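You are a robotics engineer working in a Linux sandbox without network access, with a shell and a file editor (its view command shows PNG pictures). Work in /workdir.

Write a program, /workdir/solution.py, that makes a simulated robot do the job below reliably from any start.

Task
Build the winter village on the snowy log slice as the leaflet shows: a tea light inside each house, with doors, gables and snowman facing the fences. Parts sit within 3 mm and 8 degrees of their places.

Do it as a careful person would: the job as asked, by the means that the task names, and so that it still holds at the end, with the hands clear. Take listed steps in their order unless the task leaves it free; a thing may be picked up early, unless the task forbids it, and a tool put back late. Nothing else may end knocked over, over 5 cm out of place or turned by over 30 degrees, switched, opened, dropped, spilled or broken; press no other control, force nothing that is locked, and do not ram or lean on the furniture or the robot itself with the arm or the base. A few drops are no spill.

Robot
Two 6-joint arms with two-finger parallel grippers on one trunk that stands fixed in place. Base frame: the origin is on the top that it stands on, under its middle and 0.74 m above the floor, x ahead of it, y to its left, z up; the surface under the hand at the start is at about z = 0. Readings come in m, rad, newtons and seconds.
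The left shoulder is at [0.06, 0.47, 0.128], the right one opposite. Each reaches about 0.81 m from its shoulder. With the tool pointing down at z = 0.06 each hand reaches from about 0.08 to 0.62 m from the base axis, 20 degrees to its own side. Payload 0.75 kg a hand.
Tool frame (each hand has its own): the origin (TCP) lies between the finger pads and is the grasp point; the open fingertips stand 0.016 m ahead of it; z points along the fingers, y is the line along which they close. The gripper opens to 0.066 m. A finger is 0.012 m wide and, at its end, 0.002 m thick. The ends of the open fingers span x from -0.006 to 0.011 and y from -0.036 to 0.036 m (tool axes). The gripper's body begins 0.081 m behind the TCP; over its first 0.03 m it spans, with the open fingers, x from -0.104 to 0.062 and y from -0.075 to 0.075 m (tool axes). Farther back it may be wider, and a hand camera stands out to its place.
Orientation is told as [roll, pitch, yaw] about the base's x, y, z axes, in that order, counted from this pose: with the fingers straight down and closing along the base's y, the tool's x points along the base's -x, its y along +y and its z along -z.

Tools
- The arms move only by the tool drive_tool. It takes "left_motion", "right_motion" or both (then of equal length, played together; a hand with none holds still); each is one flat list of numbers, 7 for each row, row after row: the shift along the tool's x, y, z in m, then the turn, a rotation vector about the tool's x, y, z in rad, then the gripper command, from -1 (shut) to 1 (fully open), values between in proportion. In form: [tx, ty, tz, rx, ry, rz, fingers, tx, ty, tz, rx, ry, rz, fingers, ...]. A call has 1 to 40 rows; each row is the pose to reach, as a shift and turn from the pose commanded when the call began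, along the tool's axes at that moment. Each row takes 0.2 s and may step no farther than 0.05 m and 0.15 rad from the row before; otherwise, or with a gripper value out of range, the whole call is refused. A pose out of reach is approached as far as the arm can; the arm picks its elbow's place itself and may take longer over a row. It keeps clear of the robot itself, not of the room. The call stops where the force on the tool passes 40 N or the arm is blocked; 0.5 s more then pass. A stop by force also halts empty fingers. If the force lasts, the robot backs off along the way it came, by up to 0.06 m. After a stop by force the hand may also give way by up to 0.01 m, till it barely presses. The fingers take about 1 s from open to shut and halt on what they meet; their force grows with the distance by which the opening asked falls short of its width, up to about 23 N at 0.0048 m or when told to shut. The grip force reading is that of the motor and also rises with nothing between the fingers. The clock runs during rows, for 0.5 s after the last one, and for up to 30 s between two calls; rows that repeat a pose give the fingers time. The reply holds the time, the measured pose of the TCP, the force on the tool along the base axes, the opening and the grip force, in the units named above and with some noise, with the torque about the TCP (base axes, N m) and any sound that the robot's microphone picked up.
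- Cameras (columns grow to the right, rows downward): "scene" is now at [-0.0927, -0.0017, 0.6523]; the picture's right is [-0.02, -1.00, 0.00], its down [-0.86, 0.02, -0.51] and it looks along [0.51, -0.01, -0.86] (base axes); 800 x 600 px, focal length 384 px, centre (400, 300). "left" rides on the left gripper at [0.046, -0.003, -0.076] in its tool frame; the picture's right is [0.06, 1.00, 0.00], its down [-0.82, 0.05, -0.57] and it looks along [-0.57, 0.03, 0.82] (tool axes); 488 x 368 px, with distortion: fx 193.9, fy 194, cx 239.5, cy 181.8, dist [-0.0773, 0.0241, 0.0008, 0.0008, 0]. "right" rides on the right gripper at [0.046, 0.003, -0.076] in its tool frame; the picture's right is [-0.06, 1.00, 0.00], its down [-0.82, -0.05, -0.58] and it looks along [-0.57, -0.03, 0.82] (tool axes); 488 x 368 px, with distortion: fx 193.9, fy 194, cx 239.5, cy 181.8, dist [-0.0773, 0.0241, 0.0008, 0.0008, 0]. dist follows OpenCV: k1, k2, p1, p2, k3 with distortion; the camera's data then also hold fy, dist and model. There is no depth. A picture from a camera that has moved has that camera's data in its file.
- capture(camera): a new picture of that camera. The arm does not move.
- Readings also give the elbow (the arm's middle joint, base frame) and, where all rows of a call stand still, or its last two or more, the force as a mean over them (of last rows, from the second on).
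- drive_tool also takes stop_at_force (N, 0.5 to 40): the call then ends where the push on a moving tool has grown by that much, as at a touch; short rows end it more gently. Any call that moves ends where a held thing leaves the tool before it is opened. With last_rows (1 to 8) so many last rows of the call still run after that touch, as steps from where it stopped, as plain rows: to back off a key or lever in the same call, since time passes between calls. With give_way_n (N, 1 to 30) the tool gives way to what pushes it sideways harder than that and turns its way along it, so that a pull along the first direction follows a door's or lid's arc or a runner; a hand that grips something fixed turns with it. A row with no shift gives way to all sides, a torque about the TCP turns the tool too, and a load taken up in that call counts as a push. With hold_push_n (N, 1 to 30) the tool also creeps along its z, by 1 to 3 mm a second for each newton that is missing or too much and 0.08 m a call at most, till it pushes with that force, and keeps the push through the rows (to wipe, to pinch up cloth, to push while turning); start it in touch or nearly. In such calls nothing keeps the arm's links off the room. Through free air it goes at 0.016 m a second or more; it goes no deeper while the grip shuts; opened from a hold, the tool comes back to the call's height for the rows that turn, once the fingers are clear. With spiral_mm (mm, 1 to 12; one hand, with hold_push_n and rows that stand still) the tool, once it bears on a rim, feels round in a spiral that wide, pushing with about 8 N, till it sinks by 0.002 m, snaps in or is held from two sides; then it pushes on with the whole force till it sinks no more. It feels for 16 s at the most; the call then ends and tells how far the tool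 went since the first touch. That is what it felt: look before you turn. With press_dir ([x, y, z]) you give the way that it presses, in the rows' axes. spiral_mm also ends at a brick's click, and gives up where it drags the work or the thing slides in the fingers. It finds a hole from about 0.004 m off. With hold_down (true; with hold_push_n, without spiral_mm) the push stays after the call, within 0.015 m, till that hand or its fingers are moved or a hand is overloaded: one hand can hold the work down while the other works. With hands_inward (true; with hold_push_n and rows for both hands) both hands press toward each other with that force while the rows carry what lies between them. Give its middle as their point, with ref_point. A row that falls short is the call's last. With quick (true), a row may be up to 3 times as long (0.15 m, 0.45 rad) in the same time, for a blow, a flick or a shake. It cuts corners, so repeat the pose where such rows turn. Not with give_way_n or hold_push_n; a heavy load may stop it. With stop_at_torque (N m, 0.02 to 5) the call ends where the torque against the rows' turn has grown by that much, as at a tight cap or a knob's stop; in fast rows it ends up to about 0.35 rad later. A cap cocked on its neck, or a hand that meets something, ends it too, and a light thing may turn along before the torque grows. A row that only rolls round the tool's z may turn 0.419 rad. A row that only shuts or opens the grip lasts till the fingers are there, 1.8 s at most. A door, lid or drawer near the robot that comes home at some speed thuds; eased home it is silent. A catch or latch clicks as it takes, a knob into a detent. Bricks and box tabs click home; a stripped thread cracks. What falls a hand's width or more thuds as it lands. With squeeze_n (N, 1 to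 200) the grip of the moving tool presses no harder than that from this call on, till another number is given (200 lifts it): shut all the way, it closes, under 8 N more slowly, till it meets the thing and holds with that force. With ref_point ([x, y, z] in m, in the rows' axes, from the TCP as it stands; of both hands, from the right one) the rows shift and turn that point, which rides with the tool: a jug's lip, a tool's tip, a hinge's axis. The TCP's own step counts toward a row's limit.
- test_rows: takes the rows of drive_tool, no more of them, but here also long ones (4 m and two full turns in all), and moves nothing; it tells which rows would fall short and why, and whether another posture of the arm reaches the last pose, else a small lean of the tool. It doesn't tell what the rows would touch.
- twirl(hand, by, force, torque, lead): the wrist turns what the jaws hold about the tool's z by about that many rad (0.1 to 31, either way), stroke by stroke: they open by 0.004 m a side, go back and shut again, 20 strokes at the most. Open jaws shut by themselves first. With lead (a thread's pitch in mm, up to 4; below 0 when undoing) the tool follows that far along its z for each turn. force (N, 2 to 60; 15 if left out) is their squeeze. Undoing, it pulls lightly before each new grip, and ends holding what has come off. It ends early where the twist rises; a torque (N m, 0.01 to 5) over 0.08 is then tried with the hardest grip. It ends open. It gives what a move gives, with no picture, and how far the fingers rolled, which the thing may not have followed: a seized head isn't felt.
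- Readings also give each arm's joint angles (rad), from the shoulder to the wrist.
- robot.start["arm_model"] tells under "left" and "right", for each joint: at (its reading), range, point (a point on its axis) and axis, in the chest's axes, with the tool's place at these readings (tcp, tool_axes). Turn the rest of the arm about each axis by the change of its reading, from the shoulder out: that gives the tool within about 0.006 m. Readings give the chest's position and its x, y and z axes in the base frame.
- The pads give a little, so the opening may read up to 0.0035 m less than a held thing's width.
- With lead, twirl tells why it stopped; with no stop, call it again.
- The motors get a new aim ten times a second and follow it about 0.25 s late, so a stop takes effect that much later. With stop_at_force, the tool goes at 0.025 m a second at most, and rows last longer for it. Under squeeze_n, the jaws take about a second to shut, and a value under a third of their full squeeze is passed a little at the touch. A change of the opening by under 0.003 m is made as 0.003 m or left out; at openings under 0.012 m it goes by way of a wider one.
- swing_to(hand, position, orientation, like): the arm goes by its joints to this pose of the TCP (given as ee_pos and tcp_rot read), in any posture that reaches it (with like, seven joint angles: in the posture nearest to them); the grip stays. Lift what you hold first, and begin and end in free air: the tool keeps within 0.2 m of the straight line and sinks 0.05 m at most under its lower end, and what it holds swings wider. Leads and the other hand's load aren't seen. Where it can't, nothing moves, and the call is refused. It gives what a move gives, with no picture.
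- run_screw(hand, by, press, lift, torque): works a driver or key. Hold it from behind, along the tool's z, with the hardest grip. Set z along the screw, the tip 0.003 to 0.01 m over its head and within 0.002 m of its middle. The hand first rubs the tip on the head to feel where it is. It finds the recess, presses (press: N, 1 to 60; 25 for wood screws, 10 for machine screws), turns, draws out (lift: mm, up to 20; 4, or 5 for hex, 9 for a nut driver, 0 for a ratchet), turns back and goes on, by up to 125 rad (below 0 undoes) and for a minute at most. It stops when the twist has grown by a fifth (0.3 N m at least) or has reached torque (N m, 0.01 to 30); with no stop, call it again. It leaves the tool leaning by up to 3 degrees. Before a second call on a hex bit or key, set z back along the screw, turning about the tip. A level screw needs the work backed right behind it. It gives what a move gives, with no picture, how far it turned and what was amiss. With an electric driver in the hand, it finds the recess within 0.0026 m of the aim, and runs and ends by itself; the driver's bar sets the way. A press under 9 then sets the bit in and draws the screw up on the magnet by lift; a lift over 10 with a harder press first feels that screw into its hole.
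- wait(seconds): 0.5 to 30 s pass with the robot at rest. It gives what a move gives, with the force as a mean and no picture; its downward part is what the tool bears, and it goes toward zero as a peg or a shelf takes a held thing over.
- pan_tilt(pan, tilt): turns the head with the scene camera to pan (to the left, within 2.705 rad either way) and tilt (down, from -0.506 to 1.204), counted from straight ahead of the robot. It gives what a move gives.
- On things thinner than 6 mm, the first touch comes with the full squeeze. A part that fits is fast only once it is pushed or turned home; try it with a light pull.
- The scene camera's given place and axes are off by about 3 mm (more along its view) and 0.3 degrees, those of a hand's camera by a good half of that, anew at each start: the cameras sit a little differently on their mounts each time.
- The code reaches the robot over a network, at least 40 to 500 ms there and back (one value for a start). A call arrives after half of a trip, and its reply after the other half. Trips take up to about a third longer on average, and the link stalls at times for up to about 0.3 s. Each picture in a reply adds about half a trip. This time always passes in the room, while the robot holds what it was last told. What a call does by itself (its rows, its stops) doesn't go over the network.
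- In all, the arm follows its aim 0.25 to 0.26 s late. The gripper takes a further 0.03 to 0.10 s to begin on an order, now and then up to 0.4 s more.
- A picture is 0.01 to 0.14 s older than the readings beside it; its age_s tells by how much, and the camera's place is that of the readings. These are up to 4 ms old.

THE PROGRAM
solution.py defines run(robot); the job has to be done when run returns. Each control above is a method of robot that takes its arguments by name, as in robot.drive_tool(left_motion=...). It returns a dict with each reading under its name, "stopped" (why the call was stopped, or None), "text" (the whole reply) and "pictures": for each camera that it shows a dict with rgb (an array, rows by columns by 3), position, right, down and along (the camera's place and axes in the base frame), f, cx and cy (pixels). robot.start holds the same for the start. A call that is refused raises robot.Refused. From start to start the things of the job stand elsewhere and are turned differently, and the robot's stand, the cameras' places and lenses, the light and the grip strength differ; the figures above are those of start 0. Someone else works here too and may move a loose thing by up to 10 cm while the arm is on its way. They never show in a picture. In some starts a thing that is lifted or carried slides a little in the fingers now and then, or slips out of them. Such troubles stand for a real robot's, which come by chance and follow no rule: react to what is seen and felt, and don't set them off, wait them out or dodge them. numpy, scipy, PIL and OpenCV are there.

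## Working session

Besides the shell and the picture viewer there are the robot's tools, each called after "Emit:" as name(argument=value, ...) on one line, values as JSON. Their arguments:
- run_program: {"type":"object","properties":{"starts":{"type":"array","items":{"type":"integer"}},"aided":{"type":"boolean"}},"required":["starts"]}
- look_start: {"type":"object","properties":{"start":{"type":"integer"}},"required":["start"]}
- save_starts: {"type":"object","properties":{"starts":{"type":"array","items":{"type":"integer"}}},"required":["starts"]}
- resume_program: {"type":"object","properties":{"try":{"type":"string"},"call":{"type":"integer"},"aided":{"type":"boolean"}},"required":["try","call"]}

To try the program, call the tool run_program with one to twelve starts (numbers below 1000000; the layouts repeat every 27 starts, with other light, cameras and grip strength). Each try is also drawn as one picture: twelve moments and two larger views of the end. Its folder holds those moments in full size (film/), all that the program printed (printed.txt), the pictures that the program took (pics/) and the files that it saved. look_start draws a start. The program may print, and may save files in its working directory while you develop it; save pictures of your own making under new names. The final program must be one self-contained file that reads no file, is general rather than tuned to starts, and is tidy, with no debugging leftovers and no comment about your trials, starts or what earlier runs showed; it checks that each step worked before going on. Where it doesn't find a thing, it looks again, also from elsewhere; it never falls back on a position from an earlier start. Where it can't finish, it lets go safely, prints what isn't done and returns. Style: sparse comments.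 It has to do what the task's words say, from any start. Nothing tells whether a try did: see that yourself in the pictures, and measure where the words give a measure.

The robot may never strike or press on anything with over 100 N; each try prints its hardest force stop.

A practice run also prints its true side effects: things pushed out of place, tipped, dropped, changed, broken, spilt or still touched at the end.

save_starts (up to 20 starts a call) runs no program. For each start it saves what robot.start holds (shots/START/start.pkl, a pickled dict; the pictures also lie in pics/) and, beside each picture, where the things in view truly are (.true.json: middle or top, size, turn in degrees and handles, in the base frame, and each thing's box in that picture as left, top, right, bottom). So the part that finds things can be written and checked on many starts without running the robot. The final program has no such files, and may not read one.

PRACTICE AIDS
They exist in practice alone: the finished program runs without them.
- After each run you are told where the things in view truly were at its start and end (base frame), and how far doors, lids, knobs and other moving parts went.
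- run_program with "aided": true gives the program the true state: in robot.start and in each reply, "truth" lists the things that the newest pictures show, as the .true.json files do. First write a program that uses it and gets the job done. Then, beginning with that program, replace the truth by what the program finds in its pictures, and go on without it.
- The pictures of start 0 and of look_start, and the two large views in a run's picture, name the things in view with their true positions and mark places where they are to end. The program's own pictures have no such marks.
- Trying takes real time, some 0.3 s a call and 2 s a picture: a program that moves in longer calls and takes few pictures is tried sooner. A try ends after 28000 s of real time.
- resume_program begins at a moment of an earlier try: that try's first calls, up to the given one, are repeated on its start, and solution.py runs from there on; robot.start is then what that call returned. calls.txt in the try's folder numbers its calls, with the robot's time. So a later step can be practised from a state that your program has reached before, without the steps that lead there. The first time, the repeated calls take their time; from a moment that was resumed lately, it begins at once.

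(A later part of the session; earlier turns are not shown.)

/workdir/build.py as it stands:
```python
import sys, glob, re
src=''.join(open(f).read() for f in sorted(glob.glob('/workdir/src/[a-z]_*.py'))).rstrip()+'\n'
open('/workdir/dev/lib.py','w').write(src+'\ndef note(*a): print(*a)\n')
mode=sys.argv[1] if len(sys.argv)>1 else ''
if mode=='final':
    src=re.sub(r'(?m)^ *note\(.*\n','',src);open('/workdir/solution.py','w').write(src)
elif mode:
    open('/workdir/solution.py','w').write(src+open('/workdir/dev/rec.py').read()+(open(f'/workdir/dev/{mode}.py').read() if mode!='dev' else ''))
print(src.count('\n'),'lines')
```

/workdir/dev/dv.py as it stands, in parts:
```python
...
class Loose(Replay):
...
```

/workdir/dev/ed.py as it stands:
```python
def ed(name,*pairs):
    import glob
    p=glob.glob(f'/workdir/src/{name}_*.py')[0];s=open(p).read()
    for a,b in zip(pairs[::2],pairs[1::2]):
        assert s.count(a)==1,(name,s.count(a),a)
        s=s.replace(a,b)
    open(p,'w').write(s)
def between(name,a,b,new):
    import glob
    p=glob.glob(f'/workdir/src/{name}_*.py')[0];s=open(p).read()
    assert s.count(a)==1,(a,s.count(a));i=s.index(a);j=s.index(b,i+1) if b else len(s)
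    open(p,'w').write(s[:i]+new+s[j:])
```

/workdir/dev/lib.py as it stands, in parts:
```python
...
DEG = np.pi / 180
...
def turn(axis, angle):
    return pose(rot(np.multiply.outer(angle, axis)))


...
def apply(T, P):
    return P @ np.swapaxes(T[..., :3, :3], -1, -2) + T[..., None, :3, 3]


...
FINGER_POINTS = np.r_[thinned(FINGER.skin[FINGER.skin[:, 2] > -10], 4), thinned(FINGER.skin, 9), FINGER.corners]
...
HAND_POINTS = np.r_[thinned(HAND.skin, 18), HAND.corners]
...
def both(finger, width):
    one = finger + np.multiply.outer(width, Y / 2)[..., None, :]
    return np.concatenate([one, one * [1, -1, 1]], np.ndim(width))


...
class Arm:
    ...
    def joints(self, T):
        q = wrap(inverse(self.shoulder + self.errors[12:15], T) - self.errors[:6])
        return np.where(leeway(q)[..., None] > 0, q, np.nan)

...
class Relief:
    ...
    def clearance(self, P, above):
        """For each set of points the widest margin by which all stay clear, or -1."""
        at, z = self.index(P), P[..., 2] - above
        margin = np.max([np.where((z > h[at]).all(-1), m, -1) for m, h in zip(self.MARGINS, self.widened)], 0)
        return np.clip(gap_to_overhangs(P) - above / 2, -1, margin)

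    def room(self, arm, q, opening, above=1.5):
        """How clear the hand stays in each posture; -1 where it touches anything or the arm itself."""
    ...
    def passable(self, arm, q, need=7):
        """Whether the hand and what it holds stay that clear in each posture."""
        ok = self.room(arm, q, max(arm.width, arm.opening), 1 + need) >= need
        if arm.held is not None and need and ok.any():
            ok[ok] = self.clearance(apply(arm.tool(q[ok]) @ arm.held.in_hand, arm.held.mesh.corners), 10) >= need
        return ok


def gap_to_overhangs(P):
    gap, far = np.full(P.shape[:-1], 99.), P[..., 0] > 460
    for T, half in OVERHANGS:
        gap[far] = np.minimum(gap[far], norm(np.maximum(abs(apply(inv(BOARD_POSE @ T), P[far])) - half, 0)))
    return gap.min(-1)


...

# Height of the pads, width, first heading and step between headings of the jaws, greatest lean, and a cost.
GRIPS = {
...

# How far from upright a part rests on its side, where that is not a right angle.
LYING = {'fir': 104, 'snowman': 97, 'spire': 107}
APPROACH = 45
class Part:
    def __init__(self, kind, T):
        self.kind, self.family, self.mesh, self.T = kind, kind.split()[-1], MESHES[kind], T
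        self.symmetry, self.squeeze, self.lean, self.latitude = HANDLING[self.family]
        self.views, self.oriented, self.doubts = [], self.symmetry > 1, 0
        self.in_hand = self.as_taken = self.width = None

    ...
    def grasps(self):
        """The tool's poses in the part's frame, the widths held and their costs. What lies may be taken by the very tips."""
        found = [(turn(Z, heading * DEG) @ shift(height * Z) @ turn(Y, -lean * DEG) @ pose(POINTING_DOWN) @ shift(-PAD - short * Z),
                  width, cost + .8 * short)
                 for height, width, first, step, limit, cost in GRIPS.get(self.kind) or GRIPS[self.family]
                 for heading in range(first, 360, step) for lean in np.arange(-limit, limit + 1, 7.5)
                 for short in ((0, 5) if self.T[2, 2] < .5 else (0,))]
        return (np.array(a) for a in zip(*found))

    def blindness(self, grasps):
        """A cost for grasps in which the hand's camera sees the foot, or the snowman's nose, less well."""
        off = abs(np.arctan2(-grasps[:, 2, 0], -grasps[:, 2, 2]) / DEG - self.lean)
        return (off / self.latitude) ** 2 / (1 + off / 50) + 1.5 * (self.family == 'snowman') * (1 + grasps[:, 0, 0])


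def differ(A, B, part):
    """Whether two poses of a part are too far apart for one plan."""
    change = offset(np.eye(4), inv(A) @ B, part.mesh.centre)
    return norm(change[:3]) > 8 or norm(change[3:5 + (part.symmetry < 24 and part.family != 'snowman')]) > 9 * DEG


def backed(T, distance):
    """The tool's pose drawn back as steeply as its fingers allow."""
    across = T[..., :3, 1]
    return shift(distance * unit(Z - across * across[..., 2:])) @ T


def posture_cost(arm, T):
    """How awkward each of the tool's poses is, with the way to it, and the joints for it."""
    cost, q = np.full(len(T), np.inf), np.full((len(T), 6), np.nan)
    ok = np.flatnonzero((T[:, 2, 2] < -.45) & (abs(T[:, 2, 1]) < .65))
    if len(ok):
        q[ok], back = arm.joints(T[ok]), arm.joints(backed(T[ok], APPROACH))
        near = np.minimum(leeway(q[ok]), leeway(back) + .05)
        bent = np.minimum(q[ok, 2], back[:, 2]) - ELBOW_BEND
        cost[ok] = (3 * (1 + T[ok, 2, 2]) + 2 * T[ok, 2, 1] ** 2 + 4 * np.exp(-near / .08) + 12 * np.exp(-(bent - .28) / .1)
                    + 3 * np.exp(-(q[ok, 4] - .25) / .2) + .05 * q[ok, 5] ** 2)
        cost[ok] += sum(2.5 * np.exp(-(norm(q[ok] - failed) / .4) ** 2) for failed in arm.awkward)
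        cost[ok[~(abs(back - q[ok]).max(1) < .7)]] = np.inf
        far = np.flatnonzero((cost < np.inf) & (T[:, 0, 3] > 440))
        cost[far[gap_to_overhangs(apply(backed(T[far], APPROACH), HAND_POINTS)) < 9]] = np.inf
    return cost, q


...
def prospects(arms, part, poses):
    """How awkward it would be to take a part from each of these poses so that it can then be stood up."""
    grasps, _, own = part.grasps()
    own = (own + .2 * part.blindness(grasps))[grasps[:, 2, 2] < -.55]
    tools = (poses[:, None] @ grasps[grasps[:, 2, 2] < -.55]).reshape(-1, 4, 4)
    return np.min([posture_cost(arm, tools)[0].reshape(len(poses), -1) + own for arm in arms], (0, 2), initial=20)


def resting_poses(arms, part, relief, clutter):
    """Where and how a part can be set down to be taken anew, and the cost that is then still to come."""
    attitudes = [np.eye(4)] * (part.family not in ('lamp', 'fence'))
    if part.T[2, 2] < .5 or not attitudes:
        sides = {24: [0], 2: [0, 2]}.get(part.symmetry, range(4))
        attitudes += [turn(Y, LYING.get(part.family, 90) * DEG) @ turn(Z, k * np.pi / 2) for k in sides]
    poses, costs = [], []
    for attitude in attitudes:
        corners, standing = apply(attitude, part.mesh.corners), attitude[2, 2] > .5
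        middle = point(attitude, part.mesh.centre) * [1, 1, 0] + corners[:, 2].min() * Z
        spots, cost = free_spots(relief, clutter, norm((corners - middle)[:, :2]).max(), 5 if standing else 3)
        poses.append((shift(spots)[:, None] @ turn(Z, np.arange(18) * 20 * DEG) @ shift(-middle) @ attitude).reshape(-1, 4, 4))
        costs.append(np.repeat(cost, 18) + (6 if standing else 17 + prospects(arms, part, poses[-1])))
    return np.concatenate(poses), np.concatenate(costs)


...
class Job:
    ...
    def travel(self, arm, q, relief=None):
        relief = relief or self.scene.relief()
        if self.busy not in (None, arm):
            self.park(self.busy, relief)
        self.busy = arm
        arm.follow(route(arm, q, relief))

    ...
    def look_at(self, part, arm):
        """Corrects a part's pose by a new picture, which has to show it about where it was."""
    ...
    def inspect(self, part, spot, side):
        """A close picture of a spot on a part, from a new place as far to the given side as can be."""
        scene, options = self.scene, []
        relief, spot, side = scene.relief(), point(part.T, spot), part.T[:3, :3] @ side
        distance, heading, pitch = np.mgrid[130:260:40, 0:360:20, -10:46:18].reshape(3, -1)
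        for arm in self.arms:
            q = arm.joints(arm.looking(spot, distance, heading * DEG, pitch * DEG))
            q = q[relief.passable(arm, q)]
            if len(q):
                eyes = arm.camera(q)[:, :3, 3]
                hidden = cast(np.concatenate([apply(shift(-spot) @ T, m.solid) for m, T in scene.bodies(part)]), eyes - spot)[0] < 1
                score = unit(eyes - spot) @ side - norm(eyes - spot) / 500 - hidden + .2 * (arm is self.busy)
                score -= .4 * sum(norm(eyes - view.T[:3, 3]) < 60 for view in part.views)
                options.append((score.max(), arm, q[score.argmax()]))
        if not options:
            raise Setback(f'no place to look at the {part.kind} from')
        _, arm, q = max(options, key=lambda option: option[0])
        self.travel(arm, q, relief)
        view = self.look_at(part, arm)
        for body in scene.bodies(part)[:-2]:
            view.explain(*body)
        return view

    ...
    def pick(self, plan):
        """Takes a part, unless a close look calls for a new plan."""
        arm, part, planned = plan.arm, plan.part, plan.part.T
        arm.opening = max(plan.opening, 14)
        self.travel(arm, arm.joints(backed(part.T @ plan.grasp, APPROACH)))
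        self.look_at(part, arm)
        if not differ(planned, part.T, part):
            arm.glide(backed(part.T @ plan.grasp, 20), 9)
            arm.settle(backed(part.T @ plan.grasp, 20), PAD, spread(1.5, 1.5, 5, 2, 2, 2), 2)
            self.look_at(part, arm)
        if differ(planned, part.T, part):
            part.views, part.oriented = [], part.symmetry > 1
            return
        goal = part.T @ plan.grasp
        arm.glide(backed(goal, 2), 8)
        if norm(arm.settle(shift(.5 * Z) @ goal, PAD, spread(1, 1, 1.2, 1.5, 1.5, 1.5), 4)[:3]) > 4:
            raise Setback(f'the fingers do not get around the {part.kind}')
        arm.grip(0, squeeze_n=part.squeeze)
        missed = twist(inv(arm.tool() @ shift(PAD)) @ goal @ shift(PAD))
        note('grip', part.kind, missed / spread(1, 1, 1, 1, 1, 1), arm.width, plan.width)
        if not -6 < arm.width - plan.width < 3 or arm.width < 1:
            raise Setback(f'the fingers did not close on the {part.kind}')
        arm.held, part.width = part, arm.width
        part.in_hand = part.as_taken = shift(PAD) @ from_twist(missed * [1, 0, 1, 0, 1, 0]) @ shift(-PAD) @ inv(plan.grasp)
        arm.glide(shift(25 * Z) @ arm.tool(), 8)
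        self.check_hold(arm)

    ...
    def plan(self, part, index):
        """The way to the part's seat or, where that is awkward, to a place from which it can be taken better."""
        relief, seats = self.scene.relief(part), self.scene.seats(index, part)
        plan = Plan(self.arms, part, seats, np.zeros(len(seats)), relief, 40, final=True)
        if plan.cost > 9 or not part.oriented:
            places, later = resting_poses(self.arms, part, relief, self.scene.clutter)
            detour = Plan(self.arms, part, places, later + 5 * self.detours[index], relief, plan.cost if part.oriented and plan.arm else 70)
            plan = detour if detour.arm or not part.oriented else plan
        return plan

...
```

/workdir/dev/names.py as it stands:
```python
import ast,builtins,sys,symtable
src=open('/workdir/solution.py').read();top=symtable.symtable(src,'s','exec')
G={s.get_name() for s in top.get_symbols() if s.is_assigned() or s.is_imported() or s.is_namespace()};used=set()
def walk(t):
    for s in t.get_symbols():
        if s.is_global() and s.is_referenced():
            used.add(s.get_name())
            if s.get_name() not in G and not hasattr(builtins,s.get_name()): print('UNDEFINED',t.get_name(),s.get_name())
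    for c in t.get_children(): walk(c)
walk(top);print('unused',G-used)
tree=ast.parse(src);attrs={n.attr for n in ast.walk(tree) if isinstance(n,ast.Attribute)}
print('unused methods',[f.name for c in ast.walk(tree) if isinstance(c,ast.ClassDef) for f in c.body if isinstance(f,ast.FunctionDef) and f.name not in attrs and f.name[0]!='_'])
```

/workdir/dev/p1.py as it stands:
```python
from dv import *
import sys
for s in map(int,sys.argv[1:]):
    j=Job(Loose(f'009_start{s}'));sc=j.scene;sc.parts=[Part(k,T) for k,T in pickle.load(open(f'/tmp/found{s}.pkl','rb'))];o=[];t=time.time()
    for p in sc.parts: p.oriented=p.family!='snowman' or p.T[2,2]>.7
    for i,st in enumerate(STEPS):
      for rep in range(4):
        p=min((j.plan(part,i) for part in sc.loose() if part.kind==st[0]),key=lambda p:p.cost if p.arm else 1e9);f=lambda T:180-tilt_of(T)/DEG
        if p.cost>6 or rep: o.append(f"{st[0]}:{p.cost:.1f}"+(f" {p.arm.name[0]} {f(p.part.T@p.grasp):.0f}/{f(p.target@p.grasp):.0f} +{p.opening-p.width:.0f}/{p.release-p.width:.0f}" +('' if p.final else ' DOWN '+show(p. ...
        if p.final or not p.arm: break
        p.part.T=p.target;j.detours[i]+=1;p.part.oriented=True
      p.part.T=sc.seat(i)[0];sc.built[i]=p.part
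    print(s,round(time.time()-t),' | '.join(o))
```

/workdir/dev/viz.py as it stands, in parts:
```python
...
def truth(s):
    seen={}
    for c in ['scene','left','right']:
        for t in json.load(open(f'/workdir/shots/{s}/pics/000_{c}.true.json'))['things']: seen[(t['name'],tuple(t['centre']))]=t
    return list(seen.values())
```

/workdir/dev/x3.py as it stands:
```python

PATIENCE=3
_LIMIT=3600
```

```bash
cd /workdir/dev; export OMP_NUM_THREADS=1 OPENBLAS_NUM_THREADS=1; cat > /tmp/e.py <<'E'
from ed import *
ed('f','''        sides = {24: [0], 2: [0, 2]}.get(part.symmetry, range(4))
        attitudes += [turn(Y, LYING.get(part.family, 90) * DEG) @ turn(Z, k * np.pi / 2) for k in sides]
''','''        rolled = np.arctan2(part.T[2, 1], -part.T[2, 0]) * part.round
        attitudes += [turn(Y, LYING.get(part.family, 90) * DEG) @ turn(Z, rolled + k * np.pi / 2)
                      for k in range(0, 4, 1 + (part.symmetry == 2))]
''','''        self.views, self.oriented, self.doubts = [], self.symmetry > 1, 0
''','''        self.round = self.symmetry == 24 or kind == 'snowman'
        self.views, self.oriented, self.doubts = [], self.symmetry > 1, 0
''','''change[3:5 + (part.symmetry < 24 and part.family != 'snowman')]''','change[3:6 - part.round]')
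between('f','# Height of the pads','# How far from upright','''# Height of the pads, width, first heading and step between headings of the jaws, least and greatest lean, and a cost.
TRUNK = (8, 16, 0, 15, 82, 135, 6)
GRIPS = {
    'light': [(19.5, 35, 0, 15, 0, 45, 0), (10, 35, 0, 15, 0, 120, 3)],
    'house': [(34, 48, 0, 90, 0, 45, 0), (25, 48, 0, 90, 0, 180, 1)],
    'roof': [(15, 51, 90, 180, 0, 180, 0), (10, 58.6, 0, 180, 0, 180, 6)],
    'tower': [(66, 26, 0, 90, 0, 60, 0), (45, 26, 0, 90, 0, 180, 1)],
    'spire': [(8.5, 29, 0, 90, 0, 120, 0)],
    'green fir': [(28, 35, 0, 15, 0, 120, 0), TRUNK],
    'teal fir': [(27, 28, 0, 15, 0, 120, 0), TRUNK],
    'lamp': [(62, 16, 0, 15, 0, 120, 0)],
    'snowman': [(23.5, 25.4, 0, 15, 0, 120, 0), (46, 18.6, 0, 15, 0, 45, 1.5)],
    'fence': [(24, 4, 90, 180, 0, 180, 0), (20, 56, 0, 180, 0, 120, 6)],
}

''')
ed('f','''for height, width, first, step, limit, cost in GRIPS.get(self.kind) or GRIPS[self.family]
                 for heading in range(first, 360, step) for lean in np.arange(-limit, limit + 1, 7.5)
''','''for height, width, first, step, least, most, cost in GRIPS.get(self.kind) or GRIPS[self.family]
                 for heading in range(first, 360, step) for lean in np.arange(-most, most + 1, 7.5) if abs(lean) >= least
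''')
E
PYTHONPATH=. python /tmp/e.py; cd ..; python build.py dev; cd dev; time python p1.py 0 7 13 17 23 8
```

```text
1797 lines
0 4 red house:6.6 l 3/30 +18/14 | white roof:6.5 r 15/15 +8/14 | spire:6.5 r 8/8 +22/14 | teal fir:28.0 r 11/8 +22/14 DOWN [ 405.1 -508.7   20.1] yaw -0.8 tilt 104.0 | teal fir:22.1 r 44/60 +22/14
7 4 white roof:8.4 r 35/15 +8/14 | spire:6.9 r 8/8 +12/14 | snowman:12.4 r 42/60 +22/14 DOWN [ 390.8 -369.7   12. ] yaw 20.0 tilt 0.0 | snowman:3.7 r 8/8 +22/14
13 4 teal fir:24.3 r 14/16 +22/14 DOWN [ 394.9 -508.7   20.4] yaw -9.1 tilt 104.0 | teal fir:22.2 r 44/60 +22/14
17 4 spire:6.0 r 8/8 +22/14 | green fir:40.0 NONE
23 4 white house:24.3 l 16/15 +18/14 DOWN [416.  457.3  24. ] yaw 170.0 tilt 90.0 | white house:28.4 l 8/8 +18/14 DOWN [ 92.4 174.8  24. ] yaw 50.0 tilt 90.0 | white house:12.6 l 45/45 +18/14 | red roof:14.9 r 32/0 +8/14 DOWN [ 430. -480.    0.] yaw 80.0 tilt 0.0 | red roof:5.3 r 30/30 +15/14 | spire:6.0 r 8/8 +22/14 | snowman:18.2 r 56/45 +22/14 DOWN [ 400.2 -479.1    0. ] yaw 80.0 tilt 0.0 | snowman:3.8 r 8/8 +22/14
8 4 tea light:7.4 l 43/45 +22/14 | snowman:13.5 r 41/60 +22/14 DOWN [ 390.2 -370.9   12. ] yaw -80.0 tilt 0.0 | snowman:3.8 r 8/8 +22/14
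real	0m24.750s
user	0m24.340s
sys	0m0.404s
```

```bash
cd /workdir/dev; export OMP_NUM_THREADS=1 OPENBLAS_NUM_THREADS=1; cat > /tmp/e.py <<'E'
from ed import *
ed('f','''own = (own + .2 * part.blindness(grasps))[''','''own = (own + .6 * part.blindness(grasps))[''')
E
PYTHONPATH=. python /tmp/e.py; cd ..; python build.py dev; cd dev; python p1.py 0 13; cat > p2.py <<'E'
from dv import *
import sys
for s,kind in ((17,'green fir'),):
  j=Job(Loose(f'009_start{s}'));sc=j.scene;sc.parts=[Part(k,T) for k,T in pickle.load(open(f'/tmp/found{s}.pkl','rb'))]
  p=[p for p in sc.parts if p.kind==kind and not p.upright][0];sc.parts=[p];print(s,p.T[:3,3],p.T[:3,2])
  relief=sc.relief(p)
  arm=j.arms[0]
  g,w,own=p.grasps();T=p.T@g;q=arm.joints(T);ok=np.flatnonzero((T[:,2,2]<-.45)&(abs(T[:,2,1])<.65)&np.isfinite(q).all(1)&(own%6==0))
  c,_=posture_cost(arm,T)
  for i in ok:
    print(w[i],c[i].round(1),T[i,:3,2],T[i,:3,1],'gap',gap_to_overhangs(apply(T[i],HAND_POINTS)).round(1),gap_to_overhangs(apply(backed(T[i],45),HAND_POINTS)).round(1),'fing',relief.clearance(apply(T[i],both(FINGER_POINTS,w[i]+8)),.5),relief.clearance(apply(T[i],HAND_POINTS),6.5),relief.room(arm,q[i:i+1],w[i]+8,.5)) if gap_to_overhangs(apply(T[i],HAND_POINTS))>0 else 0
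E
python p2.py
```

```text
1797 lines
0 4 red house:6.6 l 3/30 +18/14 | white roof:6.5 r 15/15 +8/14 | spire:6.5 r 8/8 +22/14 | teal fir:28.3 r 11/8 +22/14 DOWN [ 405.1 -508.7   20.1] yaw -0.8 tilt 104.0 | teal fir:22.1 r 44/60 +22/14
13 4 teal fir:24.6 r 14/16 +22/14 DOWN [ 394.9 -508.7   20.4] yaw -9.1 tilt 104.0 | teal fir:22.2 r 44/60 +22/14
17 [561.98 227.34  24.77] [ 0.92  0.33 -0.23]
35 inf [ 0.11 -0.51 -0.85] [-0.4   0.76 -0.51] gap 0.3 0.0 fing 12.0 -1.0 [-1.]
35 inf [-0.01 -0.56 -0.83] [ 0.4  -0.76  0.51] gap 0.7 1.4 fing -1.0 -1.0 [-1.]
16 inf [-0.01 -0.56 -0.83] [-0.4   0.76 -0.51] gap 4.4 0.0 fing 12.0 -1.0 [-1.]
16 inf [ 0.34 -0.39 -0.85] [-0.4   0.76 -0.51] gap 1.5 4.2 fing 1.9456737270278097 -1.0 [-1.]
16 2.9 [ 0.45 -0.32 -0.83] [-0.4   0.76 -0.51] gap 2.8 21.7 fing -0.25 -0.41533641346313743 [-1.]
16 3.4 [ 0.45 -0.32 -0.83] [ 0.4  -0.76  0.51] gap 2.6 27.9 fing -0.25 -0.6977752199072995 [-1.]
16 1.6 [ 0.23 -0.45 -0.86] [ 0.4  -0.76  0.51] gap 2.0 28.0 fing 0.7079432298668848 -1.0 [-1.]
16 1.6 [ 0.11 -0.51 -0.85] [ 0.4  -0.76  0.51] gap 2.7 29.5 fing 4.383002109137848 -0.5030301403166959 [-1.]
16 1.7 [-0.01 -0.56 -0.83] [ 0.4  -0.76  0.51] gap 2.4 15.2 fing 8.600085373921324 -0.8206447396671281 [-1.]
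```

```bash
cd /workdir/dev; export OMP_NUM_THREADS=1 OPENBLAS_NUM_THREADS=1; cat > /tmp/e.py <<'E'
from ed import *
ed('f','82, 135, 6','82, 180, 6','abs(T[:, 2, 1]) < .65','abs(T[:, 2, 1]) < .75')
E
PYTHONPATH=. python /tmp/e.py; cd ..; python build.py dev; cd dev; python p1.py 0 13 17; sed -i 's/<.65/<.75/' p2.py; python p2.py; python - <<'E'
from dv import *
print([t for t in truth(17) if 'leaf' in t['name']])
E
```

```text
1797 lines
0 5 red house:6.6 l 3/30 +18/14 | white roof:6.5 r 15/15 +8/14 | spire:6.5 r 8/8 +22/14 | teal fir:28.3 r 11/8 +22/14 DOWN [ 405.1 -508.7   20.1] yaw -0.8 tilt 104.0 | teal fir:22.1 r 44/60 +22/14
13 5 teal fir:24.6 r 14/16 +22/14 DOWN [ 394.9 -508.7   20.4] yaw -9.1 tilt 104.0 | teal fir:22.2 r 44/60 +22/14
17 4 spire:6.0 r 8/8 +22/14 | green fir:33.5 l 45/42 +22/14 DOWN [349.3 324.3  35.9] yaw 8.5 tilt 104.0 | green fir:7.0 l 44/60 +22/14
17 [561.98 227.34  24.77] [ 0.92  0.33 -0.23]
35 inf [ 0.09 -0.74 -0.67] [-0.39  0.59 -0.71] gap 12.9 3.7 fing -1.0 -1.0 [-1.]
35 inf [ 0.21 -0.69 -0.69] [-0.39  0.59 -0.71] gap 12.2 0.0 fing -1.0 -1.0 [-1.]
35 inf [ 0.33 -0.63 -0.71] [-0.39  0.59 -0.71] gap 14.2 0.4 fing -1.0 4.5 [-1.]
35 3.1 [ 0.44 -0.56 -0.71] [-0.39  0.59 -0.71] gap 12.3 10.5 fing -1.0 9.080577625280405 [-1.]
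35 7.6 [ 0.54 -0.47 -0.7 ] [-0.39  0.59 -0.71] gap 12.8 26.1 fing -1.0 9.56731468694596 [-1.]
35 inf [ 0.11 -0.51 -0.85] [-0.4   0.76 -0.51] gap 0.3 0.0 fing 12.0 -1.0 [-1.]
35 inf [-0.01 -0.56 -0.83] [ 0.4  -0.76  0.51] gap 0.7 1.4 fing -1.0 -1.0 [-1.]
16 inf [-0.03 -0.77 -0.63] [-0.39  0.59 -0.71] gap 9.7 7.7 fing 12.0 -1.0 [-1.]
16 inf [ 0.09 -0.74 -0.67] [-0.39  0.59 -0.71] gap 16.0 3.5 fing 12.0 -1.0 [-1.]
16 inf [ 0.21 -0.69 -0.69] [-0.39  0.59 -0.71] gap 21.2 2.4 fing 12.0 4.5 [1.5]
16 2.3 [ 0.33 -0.63 -0.71] [-0.39  0.59 -0.71] gap 12.5 13.5 fing 12.0 9.264690827668048 [6.26]
16 3.4 [ 0.44 -0.56 -0.71] [-0.39  0.59 -0.71] gap 24.0 26.2 fing 12.0 12.0 [9.]
16 5.7 [ 0.84 -0.09 -0.53] [-0.39  0.59 -0.71] gap 28.8 60.0 fing -0.25 -1.0 [-1.]
16 6.3 [ 0.88  0.02 -0.47] [-0.39  0.59 -0.71] gap 26.2 55.4 fing -0.25 -1.0 [-1.]
16 inf [-0.01 -0.56 -0.83] [-0.4   0.76 -0.51] gap 4.4 0.0 fing 12.0 -1.0 [-1.]
16 inf [ 0.34 -0.39 -0.85] [-0.4   0.76 -0.51] gap 1.5 4.2 fing 1.9456737270278097 -1.0 [-1.]
16 2.9 [ 0.45 -0.32 -0.83] [-0.4   0.76 -0.51] gap 2.8 21.7 fing -0.25 -0.41533641346313743 [-1.]
16 6.9 [ 0.72 -0.08 -0.69] [-0.4   0.76 -0.51] gap 8.2 37.1 fing -0.25 4.9424774310946304 [-0.25]
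16 3.6 [ 0.79  0.   -0.61] [-0.4   0.76 -0.51] gap 16.2 42.5 fing -0.25 12.0 [-0.25]
16 3.2 [ 0.84  0.09 -0.53] [-0.4   0.76 -0.51] gap 22.9 48.4 fing -0.25 -1.0 [-1.]
16 2.0 [ 0.74  0.11 -0.67] [-0.38  0.88 -0.28] gap 6.0 28.2 fing -0.25 2.7910553875939854 [-0.25]
16 2.1 [ 0.8   0.17 -0.57] [-0.38  0.88 -0.28] gap 13.1 35.3 fing -0.25 -1.0 [-1.]
16 2.3 [ 0.86  0.23 -0.46] [-0.38  0.88 -0.28] gap 17.2 39.3 fing -0.25 -1.0 [-1.]
16 1.6 [ 0.77  0.26 -0.59] [-0.34  0.94 -0.03] gap 3.2 21.9 fing -0.25 -1.0 [-1.]
16 2.0 [ 0.83  0.29 -0.47] [-0.34  0.94 -0.03] gap 9.6 28.2 fing -0.25 -1.0 [-1.]
16 2.0 [ 0.81  0.35 -0.47] [-0.28  0.93  0.23] gap 1.0 16.1 fing -1.0 -1.0 [-1.]
16 3.1 [ 0.88  0.02 -0.47] [ 0.39 -0.59  0.71] gap 32.3 62.0 fing -0.25 -1.0 [-1.]
16 4.0 [ 0.84 -0.09 -0.53] [ 0.39 -0.59  0.71] gap 28.4 61.8 fing -0.25 -1.0 [-1.]
16 2.4 [ 0.84  0.09 -0.53] [ 0.4  -0.76  0.51] gap 23.9 49.4 fing -0.25 -1.0 [-1.]
16 3.1 [ 0.79  0.   -0.61] [ 0.4  -0.76  0.51] gap 19.7 45.2 fing -0.25 -1.0 [-1.]
16 6.4 [ 0.72 -0.08 -0.69] [ 0.4  -0.76  0.51] gap 14.0 39.6 fing -0.25 10.764710924938527 [-0.25]
16 3.4 [ 0.45 -0.32 -0.83] [ 0.4  -0.76  0.51] gap 2.6 27.9 fing -0.25 -0.6977752199072995 [-1.]
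16 1.6 [ 0.23 -0.45 -0.86] [ 0.4  -0.76  0.51] gap 2.0 28.0 fing 0.7079432298668848 -1.0 [-1.]
16 1.6 [ 0.11 -0.51 -0.85] [ 0.4  -0.76  0.51] gap 2.7 29.5 fing 4.383002109137848 -0.5030301403166959 [-1.]
16 1.7 [-0.01 -0.56 -0.83] [ 0.4  -0.76  0.51] gap 2.4 15.2 fing 8.600085373921324 -0.8206447396671281 [-1.]
16 2.0 [ 0.86  0.23 -0.46] [ 0.38 -0.88  0.28] gap 16.7 38.8 fing -0.25 -1.0 [-1.]
16 1.8 [ 0.8   0.17 -0.57] [ 0.38 -0.88  0.28] gap 15.1 37.2 fing -0.25 -1.0 [-1.]
16 1.8 [ 0.74  0.11 -0.67] [ 0.38 -0.88  0.28] gap 10.3 32.5 fing -0.25 -1.0 [-1.]
16 1.9 [ 0.66  0.05 -0.75] [ 0.38 -0.88  0.28] gap 4.2 26.4 fing -0.25 0.0 [-1.]
16 1.8 [ 0.83  0.29 -0.47] [ 0.34 -0.94  0.03] gap 10.4 29.0 fing -0.25 -1.0 [-1.]
16 1.5 [ 0.77  0.26 -0.59] [ 0.34 -0.94  0.03] gap 5.9 24.5 fing -0.25 -1.0 [-1.]
16 1.9 [ 0.81  0.35 -0.47] [ 0.28 -0.93 -0.23] gap 3.3 18.5 fing -1.0 -1.0 [-1.]
[]
```

```bash
cd /workdir/dev; export OMP_NUM_THREADS=1 OPENBLAS_NUM_THREADS=1; cat > /tmp/e.py <<'E'
from ed import *
ed('h','later + 5 * self.detours[index]','later + 2.5 * self.detours[index]',
'''        self.travel(arm, arm.joints(backed(part.T @ plan.grasp, APPROACH)))
        self.look_at(part, arm)
''','''        above = apply(part.T, part.mesh.corners)[:, 2].max() + 25 - (part.T @ plan.grasp)[2, 3]
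        high, low = (arm.joints(backed(part.T @ plan.grasp, height)) for height in (max(above, APPROACH), APPROACH))
        self.travel(arm, high if self.scene.relief().passable(arm, high[None])[0] and abs(high - low).max() < .4 else low)
        view = self.look_at(part, arm)
''','''            self.look_at(part, arm)
        if differ(planned, part.T, part):
            part.views, part.oriented = [], part.symmetry > 1
''','''            view = self.look_at(part, arm)
        if differ(planned, part.T, part):
            part.views, part.oriented = [view], part.symmetry > 1
''')
E
PYTHONPATH=. python /tmp/e.py; cd ..; python build.py x3; cd dev; python p1.py 0 13 17 23; cd ..; python dev/names.py; timeout 100 python dev/dry.py | tail -8; cat dev/dry.py
```

```text
1799 lines
0 5 red house:6.6 l 3/30 +18/14 | white roof:6.5 r 15/15 +8/14 | spire:6.5 r 8/8 +22/14 | teal fir:28.3 r 11/8 +22/14 DOWN [ 405.1 -508.7   20.1] yaw -0.8 tilt 104.0 | teal fir:20.6 r 52/52 +22/14 DOWN [ 390. -370.   12.] yaw 0.0 tilt 0.0 | teal fir:3.9 r 30/30 +22/14
13 5 teal fir:24.6 r 14/16 +22/14 DOWN [ 394.9 -508.7   20.4] yaw -9.1 tilt 104.0 | teal fir:20.6 r 52/53 +22/14 DOWN [ 390. -370.   12.] yaw 20.0 tilt 0.0 | teal fir:3.9 r 30/30 +22/14
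17 4 spire:6.0 r 8/8 +22/14 | green fir:33.5 l 45/42 +22/14 DOWN [349.3 324.3  35.9] yaw 8.5 tilt 104.0 | green fir:7.0 l 44/60 +22/14
23 4 white house:25.2 l 16/15 +18/14 DOWN [416.  502.7  24. ] yaw 10.0 tilt 90.0 | white house:7.2 l 52/38 +18/14 | red roof:14.9 r 32/0 +8/14 DOWN [ 430. -480.    0.] yaw 80.0 tilt 0.0 | red roof:5.3 r 30/30 +15/14 | spire:6.0 r 8/8 +22/14 | snowman:18.2 r 56/45 +22/14 DOWN [ 400.2 -479.1    0. ] yaw 80.0 tilt 0.0 | snowman:3.8 r 8/8 +22/14
unused {'run', 'HOLE'}
unused methods []
Not done: the fence (right slot).
END calls 153 wall 26 in calls 0

import sys,os,pickle
os.makedirs('/tmp/dry',exist_ok=True);os.chdir('/tmp/dry');sys.path.insert(0,'/workdir')
import solution
class R:
    class Refused(Exception): pass
    start=pickle.load(open('/workdir/runs/015_start1/rec.pkl','rb'))[2]
    def __getattr__(s,n): return lambda **k: {**s.start,'pictures':s.start['pictures'] if n=='capture' else {},'text':''}
solution.run(R())
```

```bash
cd /workdir; printf '\nPATIENCE=3\n_LIMIT=5400\n' > dev/x3.py; python build.py x3; tail -4 solution.py; cp -r src src_018
```

```text
1799 lines
    print(''.join(open('log.txt').readlines()[-2:]))

PATIENCE=3
_LIMIT=5400
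```

Emit:
run_program(starts=[0,3,7,8,17,23])

```text
start 0: the program ran to its end; ended at 1077 s after 701 calls; force stops 0; side effects: none; picture: runs/018_start0/film.png
truly, at the start (base frame, m): snowy log slice middle [0.33, 0.0, 0.027], turned -90.0 degrees; battery tea light middle [0.114, 0.342, 0.018], turned 79.0 degrees; red cottage middle [0.498, 0.368, 0.032], turned -108.0 degrees; red gabled roof middle [0.469, -0.42, 0.026], turned 72.0 degrees; battery tea light middle [0.175, 0.07, 0.03], turned -87.0 degrees; white chapel middle [0.3, 0.389, 0.035], turned 158.0 degrees; white gabled roof middle [0.371, -0.247, 0.032], turned -90.0 degrees; battery tea light middle [0.126, 0.177, 0.018], turned -27.0 degrees; blue cottage middle [0.398, 0.387, 0.035], turned 152.0 degrees; blue gabled roof middle [0.307, -0.419, 0.026], turned 176.0 degrees; clock tower middle [0.375, 0.197, 0.058], turned 140.0 degrees; tower spire middle [0.282, -0.193, 0.041], turned -84.0 degrees; green village fir middle [0.32, 0.275, 0.055], turned -90.0 degrees; green village fir middle [0.31, 0.205, 0.055], turned -90.0 degrees; teal village fir middle [0.578, -0.294, 0.012], turned 84.0 degrees; picket fence middle [0.21, -0.255, 0.029], turned -90.0 degrees
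truly, at the end (base frame, m): snowy log slice middle [0.33, 0.0, 0.027], turned -90.0 degrees; red cottage middle [0.348, 0.088, 0.059], turned -90.0 degrees; red gabled roof middle [0.348, 0.089, 0.095], turned -90.0 degrees; white chapel middle [0.388, 0.012, 0.059], turned -89.0 degrees; white gabled roof middle [0.389, 0.011, 0.095], turned -89.0 degrees; blue cottage middle [0.346, -0.094, 0.059], turned -90.0 degrees; blue gabled roof middle [0.346, -0.095, 0.095], turned -89.0 degrees; clock tower middle [0.396, -0.042, 0.078], turned -90.0 degrees; tower spire middle [0.395, -0.043, 0.143], turned 0.0 degrees; green village fir middle [0.292, 0.112, 0.075], turned -144.0 degrees; green village fir middle [0.404, 0.068, 0.075], turned 89.0 degrees; teal village fir middle [0.286, -0.108, 0.063], turned 63.0 degrees; picket fence middle [0.256, -0.048, 0.049], turned -90.0 degrees; picket fence middle [0.256, 0.048, 0.049], turned -90.0 degrees; little snowman middle [0.308, 0.021, 0.06], turned -88.0 degrees; model street lantern middle [0.312, -0.03, 0.069], turned 36.0 degrees
[702] clutter 308
END calls 702 wall 1519 in calls 1447

start 3: the program ran to its end; ended at 1534 s after 798 calls; force stops 0; side effects: none; picture: runs/018_start3/film.png
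truly, at the start (base frame, m): snowy log slice middle [0.33, 0.0, 0.027], turned -90.0 degrees; battery tea light middle [0.199, 0.419, 0.018], turned 119.0 degrees; red cottage middle [0.458, 0.354, 0.035], turned -24.0 degrees; red gabled roof middle [0.451, -0.353, 0.032], turned -91.0 degrees; battery tea light middle [0.14, 0.275, 0.018], turned 149.0 degrees; white chapel middle [0.42, 0.272, 0.035], turned -170.0 degrees; white gabled roof middle [0.42, -0.265, 0.032], turned -100.0 degrees; battery tea light middle [0.127, 0.173, 0.018], turned -149.0 degrees; blue cottage middle [0.286, 0.344, 0.035], turned 105.0 degrees; blue gabled roof middle [0.348, -0.331, 0.032], turned 88.0 degrees; clock tower middle [0.446, 0.182, 0.058], turned 168.0 degrees; tower spire middle [0.449, -0.192, 0.041], turned -86.0 degrees; green village fir middle [0.278, 0.27, 0.055], turned -67.0 degrees; green village fir middle [0.348, 0.2, 0.055], turned -105.0 degrees; teal village fir middle [0.32, -0.27, 0.043], turned -90.0 degrees; picket fence middle [0.21, -0.255, 0.029], turned -90.0 degrees
truly, at the end (base frame, m): snowy log slice middle [0.33, 0.0, 0.027], turned -90.0 degrees; red cottage middle [0.349, 0.088, 0.059], turned -90.0 degrees; red gabled roof middle [0.349, 0.089, 0.095], turned -90.0 degrees; white chapel middle [0.389, 0.012, 0.059], turned -90.0 degrees; white gabled roof middle [0.389, 0.013, 0.095], turned 90.0 degrees; blue cottage middle [0.346, -0.094, 0.059], turned -90.0 degrees; blue gabled roof middle [0.347, -0.094, 0.095], turned 91.0 degrees; clock tower middle [0.396, -0.042, 0.078], turned 180.0 degrees; tower spire middle [0.396, -0.042, 0.143], turned 179.0 degrees; green village fir middle [0.292, 0.112, 0.075], turned -83.0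 degrees; green village fir middle [0.405, 0.068, 0.075], turned -121.0 degrees; teal village fir middle [0.287, -0.108, 0.063], turned 137.0 degrees; picket fence middle [0.21, -0.255, 0.029], turned -90.0 degrees; picket fence middle [0.256, 0.048, 0.049], turned 91.0 degrees; little snowman middle [0.308, 0.022, 0.06], turned -88.0 degrees; model street lantern middle [0.313, -0.03, 0.069], turned -98.0 degrees
Not done: the fence (right slot).
END calls 799 wall 1760 in calls 1668

start 7: the program ran to its end; ended at 937 s after 648 calls; force stops 0; side effects: none; picture: runs/018_start7/film.png
truly, at the start (base frame, m): snowy log slice middle [0.33, 0.0, 0.027], turned -90.0 degrees; battery tea light middle [0.146, 0.312, 0.024], turned 150.0 degrees; red cottage middle [0.473, 0.375, 0.035], turned -35.0 degrees; red gabled roof middle [0.463, -0.371, 0.032], turned -18.0 degrees; battery tea light middle [0.242, 0.381, 0.03], turned 160.0 degrees; white chapel middle [0.45, 0.253, 0.035], turned 111.0 degrees; white gabled roof middle [0.383, -0.42, 0.027], turned -155.0 degrees; battery tea light middle [0.18, 0.002, 0.03], turned -119.0 degrees; blue cottage middle [0.32, 0.355, 0.035], turned -82.0 degrees; blue gabled roof middle [0.288, -0.415, 0.027], turned -68.0 degrees; clock tower middle [0.425, 0.195, 0.058], turned -90.0 degrees; tower spire middle [0.365, -0.189, 0.041], turned -156.0 degrees; green village fir middle [0.271, 0.282, 0.055], turned -22.0 degrees; green village fir middle [0.36, 0.208, 0.055], turned -29.0 degrees; teal village fir middle [0.326, -0.304, 0.043], turned 71.0 degrees; picket fence middle [0.21, -0.255, 0.029], turned -90.0 degrees
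truly, at the end (base frame, m): snowy log slice middle [0.33, 0.0, 0.027], turned -90.0 degrees; red cottage middle [0.348, 0.089, 0.059], turned -90.0 degrees; red gabled roof middle [0.348, 0.089, 0.095], turned -90.0 degrees; white chapel middle [0.388, 0.012, 0.059], turned -90.0 degrees; white gabled roof middle [0.388, 0.012, 0.095], turned -90.0 degrees; blue cottage middle [0.346, -0.094, 0.059], turned -89.0 degrees; blue gabled roof middle [0.347, -0.094, 0.095], turned 91.0 degrees; clock tower middle [0.396, -0.042, 0.078], turned -90.0 degrees; tower spire middle [0.395, -0.041, 0.143], turned -89.0 degrees; green village fir middle [0.292, 0.113, 0.075], turned 127.0 degrees; green village fir middle [0.404, 0.068, 0.075], turned -46.0 degrees; teal village fir middle [0.286, -0.108, 0.063], turned -58.0 degrees; picket fence middle [0.256, -0.047, 0.049], turned -90.0 degrees; picket fence middle [0.256, 0.049, 0.049], turned -90.0 degrees; little snowman middle [0.307, 0.022, 0.06], turned -90.0 degrees; model street lantern middle [0.312, -0.03, 0.069], turned -101.0 degrees
[649] clutter 449
END calls 649 wall 1357 in calls 1276

start 8: the program ran to its end; ended at 1287 s after 685 calls; force stops 0; side effects: none; picture: runs/018_start8/film.png
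truly, at the start (base frame, m): snowy log slice middle [0.33, 0.0, 0.027], turned -90.0 degrees; battery tea light middle [0.188, 0.391, 0.03], turned 42.0 degrees; red cottage middle [0.495, 0.351, 0.032], turned 148.0 degrees; red gabled roof middle [0.464, -0.367, 0.032], turned 42.0 degrees; battery tea light middle [0.178, 0.279, 0.03], turned 169.0 degrees; white chapel middle [0.502, 0.251, 0.03], turned -169.0 degrees; white gabled roof middle [0.479, -0.264, 0.032], turned -144.0 degrees; battery tea light middle [0.264, 0.433, 0.017], turned 179.0 degrees; blue cottage middle [0.353, 0.357, 0.035], turned 77.0 degrees; blue gabled roof middle [0.274, -0.366, 0.032], turned 133.0 degrees; clock tower middle [0.425, 0.195, 0.058], turned -90.0 degrees; tower spire middle [0.397, -0.201, 0.041], turned -14.0 degrees; green village fir middle [0.289, 0.282, 0.055], turned -104.0 degrees; green village fir middle [0.36, 0.203, 0.055], turned 98.0 degrees; teal village fir middle [0.32, -0.27, 0.043], turned -90.0 degrees; picket fence middle [0.21, -0.255, 0.029], turned -90.0 degrees
truly, at the end (base frame, m): snowy log slice middle [0.33, 0.0, 0.027], turned -90.0 degrees; red cottage middle [0.348, 0.089, 0.059], turned -90.0 degrees; red gabled roof middle [0.348, 0.089, 0.095], turned -90.0 degrees; white chapel middle [0.388, 0.012, 0.059], turned -90.0 degrees; white gabled roof middle [0.388, 0.013, 0.095], turned -89.0 degrees; blue cottage middle [0.346, -0.094, 0.059], turned -90.0 degrees; blue gabled roof middle [0.347, -0.094, 0.095], turned -90.0 degrees; clock tower middle [0.396, -0.042, 0.078], turned -90.0 degrees; tower spire middle [0.397, -0.042, 0.143], turned 90.0 degrees; green village fir middle [0.292, 0.112, 0.075], turned -125.0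 degrees; green village fir middle [0.404, 0.068, 0.075], turned 90.0 degrees; teal village fir middle [0.286, -0.108, 0.063], turned 127.0 degrees; picket fence middle [0.256, -0.048, 0.049], turned -90.0 degrees; picket fence middle [0.256, 0.049, 0.049], turned -90.0 degrees; little snowman middle [0.308, 0.022, 0.06], turned -90.0 degrees; model street lantern middle [0.312, -0.03, 0.069], turned -49.0 degrees
[686] clutter 348
END calls 686 wall 1577 in calls 1497

start 17: the program ran to its end; ended at 918 s after 487 calls; force stops 0; side effects: none; picture: runs/018_start17/film.png
truly, at the start (base frame, m): snowy log slice middle [0.33, 0.0, 0.027], turned -90.0 degrees; battery tea light middle [0.223, 0.383, 0.03], turned -60.0 degrees; red cottage middle [0.403, 0.39, 0.035], turned -169.0 degrees; red gabled roof middle [0.381, -0.411, 0.029], turned -117.0 degrees; battery tea light middle [0.163, 0.078, 0.03], turned 16.0 degrees; white chapel middle [0.394, 0.268, 0.035], turned 53.0 degrees; white gabled roof middle [0.42, -0.265, 0.032], turned -100.0 degrees; battery tea light middle [0.143, 0.263, 0.024], turned 49.0 degrees; blue cottage middle [0.278, 0.311, 0.035], turned 65.0 degrees; blue gabled roof middle [0.271, -0.348, 0.032], turned 140.0 degrees; clock tower middle [0.425, 0.195, 0.058], turned -90.0 degrees; tower spire middle [0.43, -0.185, 0.041], turned -70.0 degrees; green village fir middle [0.6, 0.24, 0.014], turned 91.0 degrees; green village fir middle [0.28, 0.218, 0.055], turned -57.0 degrees; teal village fir middle [0.347, -0.316, 0.043], turned -133.0 degrees; picket fence middle [0.21, -0.255, 0.029], turned -90.0 degrees
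truly, at the end (base frame, m): snowy log slice middle [0.33, 0.0, 0.027], turned -90.0 degrees; red cottage middle [0.348, 0.089, 0.059], turned -90.0 degrees; red gabled roof middle [0.348, 0.089, 0.095], turned 90.0 degrees; white chapel middle [0.389, 0.013, 0.059], turned -90.0 degrees; white gabled roof middle [0.389, 0.013, 0.095], turned 90.0 degrees; blue cottage middle [0.347, -0.094, 0.059], turned -90.0 degrees; blue gabled roof middle [0.347, -0.093, 0.095], turned -90.0 degrees; clock tower middle [0.396, -0.042, 0.078], turned 91.0 degrees; tower spire middle [0.397, -0.041, 0.143], turned -89.0 degrees; green village fir middle [0.625, 0.155, 0.017], turned 22.0 degrees; green village fir middle [0.404, 0.068, 0.075], turned 145.0 degrees; teal village fir middle [0.347, -0.316, 0.043], turned -133.0 degrees; picket fence middle [0.21, -0.255, 0.029], turned -90.0 degrees; picket fence middle [0.21, -0.345, 0.029], turned -90.0 degrees; little snowman middle [0.175, -0.145, 0.04], turned 113.0 degrees; model street lantern middle [0.32, -0.205, 0.049], turned -90.0 degrees
Not done: the fence (right slot).
END calls 488 wall 1145 in calls 1066

start 23: the program ran to its end; ended at 1196 s after 661 calls; force stops 0; side effects: none; picture: runs/018_start23/film.png
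truly, at the start (base frame, m): snowy log slice middle [0.33, 0.0, 0.027], turned -90.0 degrees; battery tea light middle [0.135, 0.335, 0.018], turned 117.0 degrees; red cottage middle [0.392, 0.355, 0.035], turned 17.0 degrees; red gabled roof middle [0.417, -0.42, 0.027], turned -155.0 degrees; battery tea light middle [0.161, 0.218, 0.03], turned 28.0 degrees; white chapel middle [0.533, 0.307, 0.024], turned -13.0 degrees; white gabled roof middle [0.455, -0.261, 0.032], turned 54.0 degrees; battery tea light middle [0.143, 0.159, 0.024], turned 64.0 degrees; blue cottage middle [0.304, 0.374, 0.035], turned -127.0 degrees; blue gabled roof middle [0.32, -0.355, 0.032], turned -10.0 degrees; clock tower middle [0.443, 0.186, 0.058], turned -15.0 degrees; tower spire middle [0.43, -0.185, 0.041], turned -70.0 degrees; green village fir middle [0.293, 0.26, 0.055], turned -175.0 degrees; green village fir middle [0.31, 0.205, 0.055], turned -90.0 degrees; teal village fir middle [0.456, -0.335, 0.043], turned 163.0 degrees; picket fence middle [0.21, -0.255, 0.029], turned -90.0 degrees
truly, at the end (base frame, m): snowy log slice middle [0.33, 0.0, 0.027], turned -90.0 degrees; battery tea light middle [0.346, -0.095, 0.05], turned -76.0 degrees; red cottage middle [0.348, 0.087, 0.059], turned -90.0 degrees; red gabled roof middle [0.417, -0.42, 0.027], turned -155.0 degrees; battery tea light middle [0.348, 0.088, 0.05], turned 41.0 degrees; white chapel middle [0.42, 0.48, 0.024], turned -100.0 degrees; white gabled roof middle [0.455, -0.261, 0.032], turned 54.0 degrees; battery tea light middle [0.388, 0.011, 0.05], turned -175.0 degrees; blue cottage middle [0.304, 0.374, 0.035], turned -127.0 degrees; blue gabled roof middle [0.32, -0.355, 0.032], turned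 -10.0 degrees; clock tower middle [0.443, 0.186, 0.058], turned -15.0 degrees; tower spire middle [0.43, -0.185, 0.041], turned -70.0 degrees; green village fir middle [0.293, 0.26, 0.055], turned -175.0 degrees; green village fir middle [0.31, 0.205, 0.055], turned -90.0 degrees; teal village fir middle [0.456, -0.335, 0.043], turned 163.0 degrees; picket fence middle [0.21, -0.255, 0.029], turned -90.0 degrees
Not done: the fence (right slot).
END calls 662 wall 1179 in calls 1109
```

```bash
cd /workdir; cat dev/r.sh dev/lg.sh; for s in 0 3 7 8 17 23; do echo == $s; grep -B1 -n "Setback\|Error" runs/018_start$s/log.txt | grep -v '^--' | cut -c1-170; done
```

```text
r () 
{ 
    awk -v a=$2 -v b=$3 '{n=substr($1,2)+0} /^\[/{on=(n>=a&&n<=b)} on' runs/$1/log.txt | grep -vE "${4:-keep|^$}" | cut -c1-150
}
#!/bin/bash
# usage: lg.sh run pattern
grep -E "${2:-PECK|SEATED|Setback|Error|END}" /workdir/runs/$1/log.txt | cut -c1-${3:-170}
== 0
== 3
91-[90] look tea light [0.1 -0.1 0.6 0.0 0.0 0.0] 0.85 0.85 78.57
92:Setback: a pose is out of reach
375-[376] PLAN 10 spire 1.82 True right 29.60 43.60 <447.4 -192.7 53.8 yaw 94.5 tilt 6.7> <396.7 -39.8 134.9 yaw 89.2 tilt 6.3>
376:Setback: stopped in row 6 (right hand): the held thing left the tool; the commanded pose is now the measured one
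411-[425] PLAN 10 spire 1.85 True right 29.60 43.60 <443.2 -197.1 54.7 yaw 3.8 tilt 6.9> <397.1 -43.2 132.8 yaw 0.0 tilt 6.9>
412:Setback: stopped in row 7 (right hand): the held thing left the tool; the commanded pose is now the measured one
616-[633] look fence [-0.7 2.8 0.1 -0.0 -0.0 -6.6] 0.30 0.30 126.00
617:Setback: the fence is no longer where it was
674-[697] SEATED fence [-0.6 1.1 1.2 1.4 0.4 0.7] 0.50 [-0.4 0.7 0.1 -0.1 0.0 0.6] 0.47
675:Setback: no way to bring the fence to its place
706-[735] clutter 371
707:Setback: no way to bring the fence to its place
738-[770] clutter 285
739:Setback: no way to bring the fence to its place
770-[797] clutter 483
771:Setback: no way to bring the fence to its place
== 7
== 8
85-[86] look tea light [-0.1 -1.2 0.1 -0.0 0.0 0.3] 0.18 0.18 65.75
86:Setback: the tea light is no longer where it was
113-[128] look tea light [0.2 0.1 0.0 -0.0 -0.0 0.2] 0.01 0.01 87.53
114:Setback: the tea light is no longer where it was
== 17
350-[336] look spire [0.6 -0.8 -0.0 -0.0 -0.0 -0.5] 0.02 0.02 116.82
351:Setback: the spire is no longer where it was
433-[431] SEATED green fir [0.5 0.6 2.7 -1.1 0.3 -6.8] 0.58 [-0.0 0.0 0.3 -0.2 0.1 0.1] 0.45
434:Setback: the green fir does not sit in its place
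470-[479] PLAN 12 green fir 23.82 False left 16.30 30.30 <568.6 233.6 53.6 yaw 31.5 tilt 45.6> <392.0 420.7 29.7 yaw 48.4 tilt 41.7>
471:Setback: no free way for the hand
472:Setback: no free way for the hand
473:Setback: no free way for the hand
474:Setback: no free way for the hand
== 23
462-[552] orient white house -2647.37 <415.5 457.6 24.4 yaw -9.4 tilt 89.9>
463:Setback: no way to bring the white house to its place
487-[590] clutter 227
488:Setback: no way to bring the white house to its place
512-[625] clutter 158
513:Setback: no way to bring the white house to its place
537-[660] clutter 176
538:Setback: no way to bring the white house to its place
```

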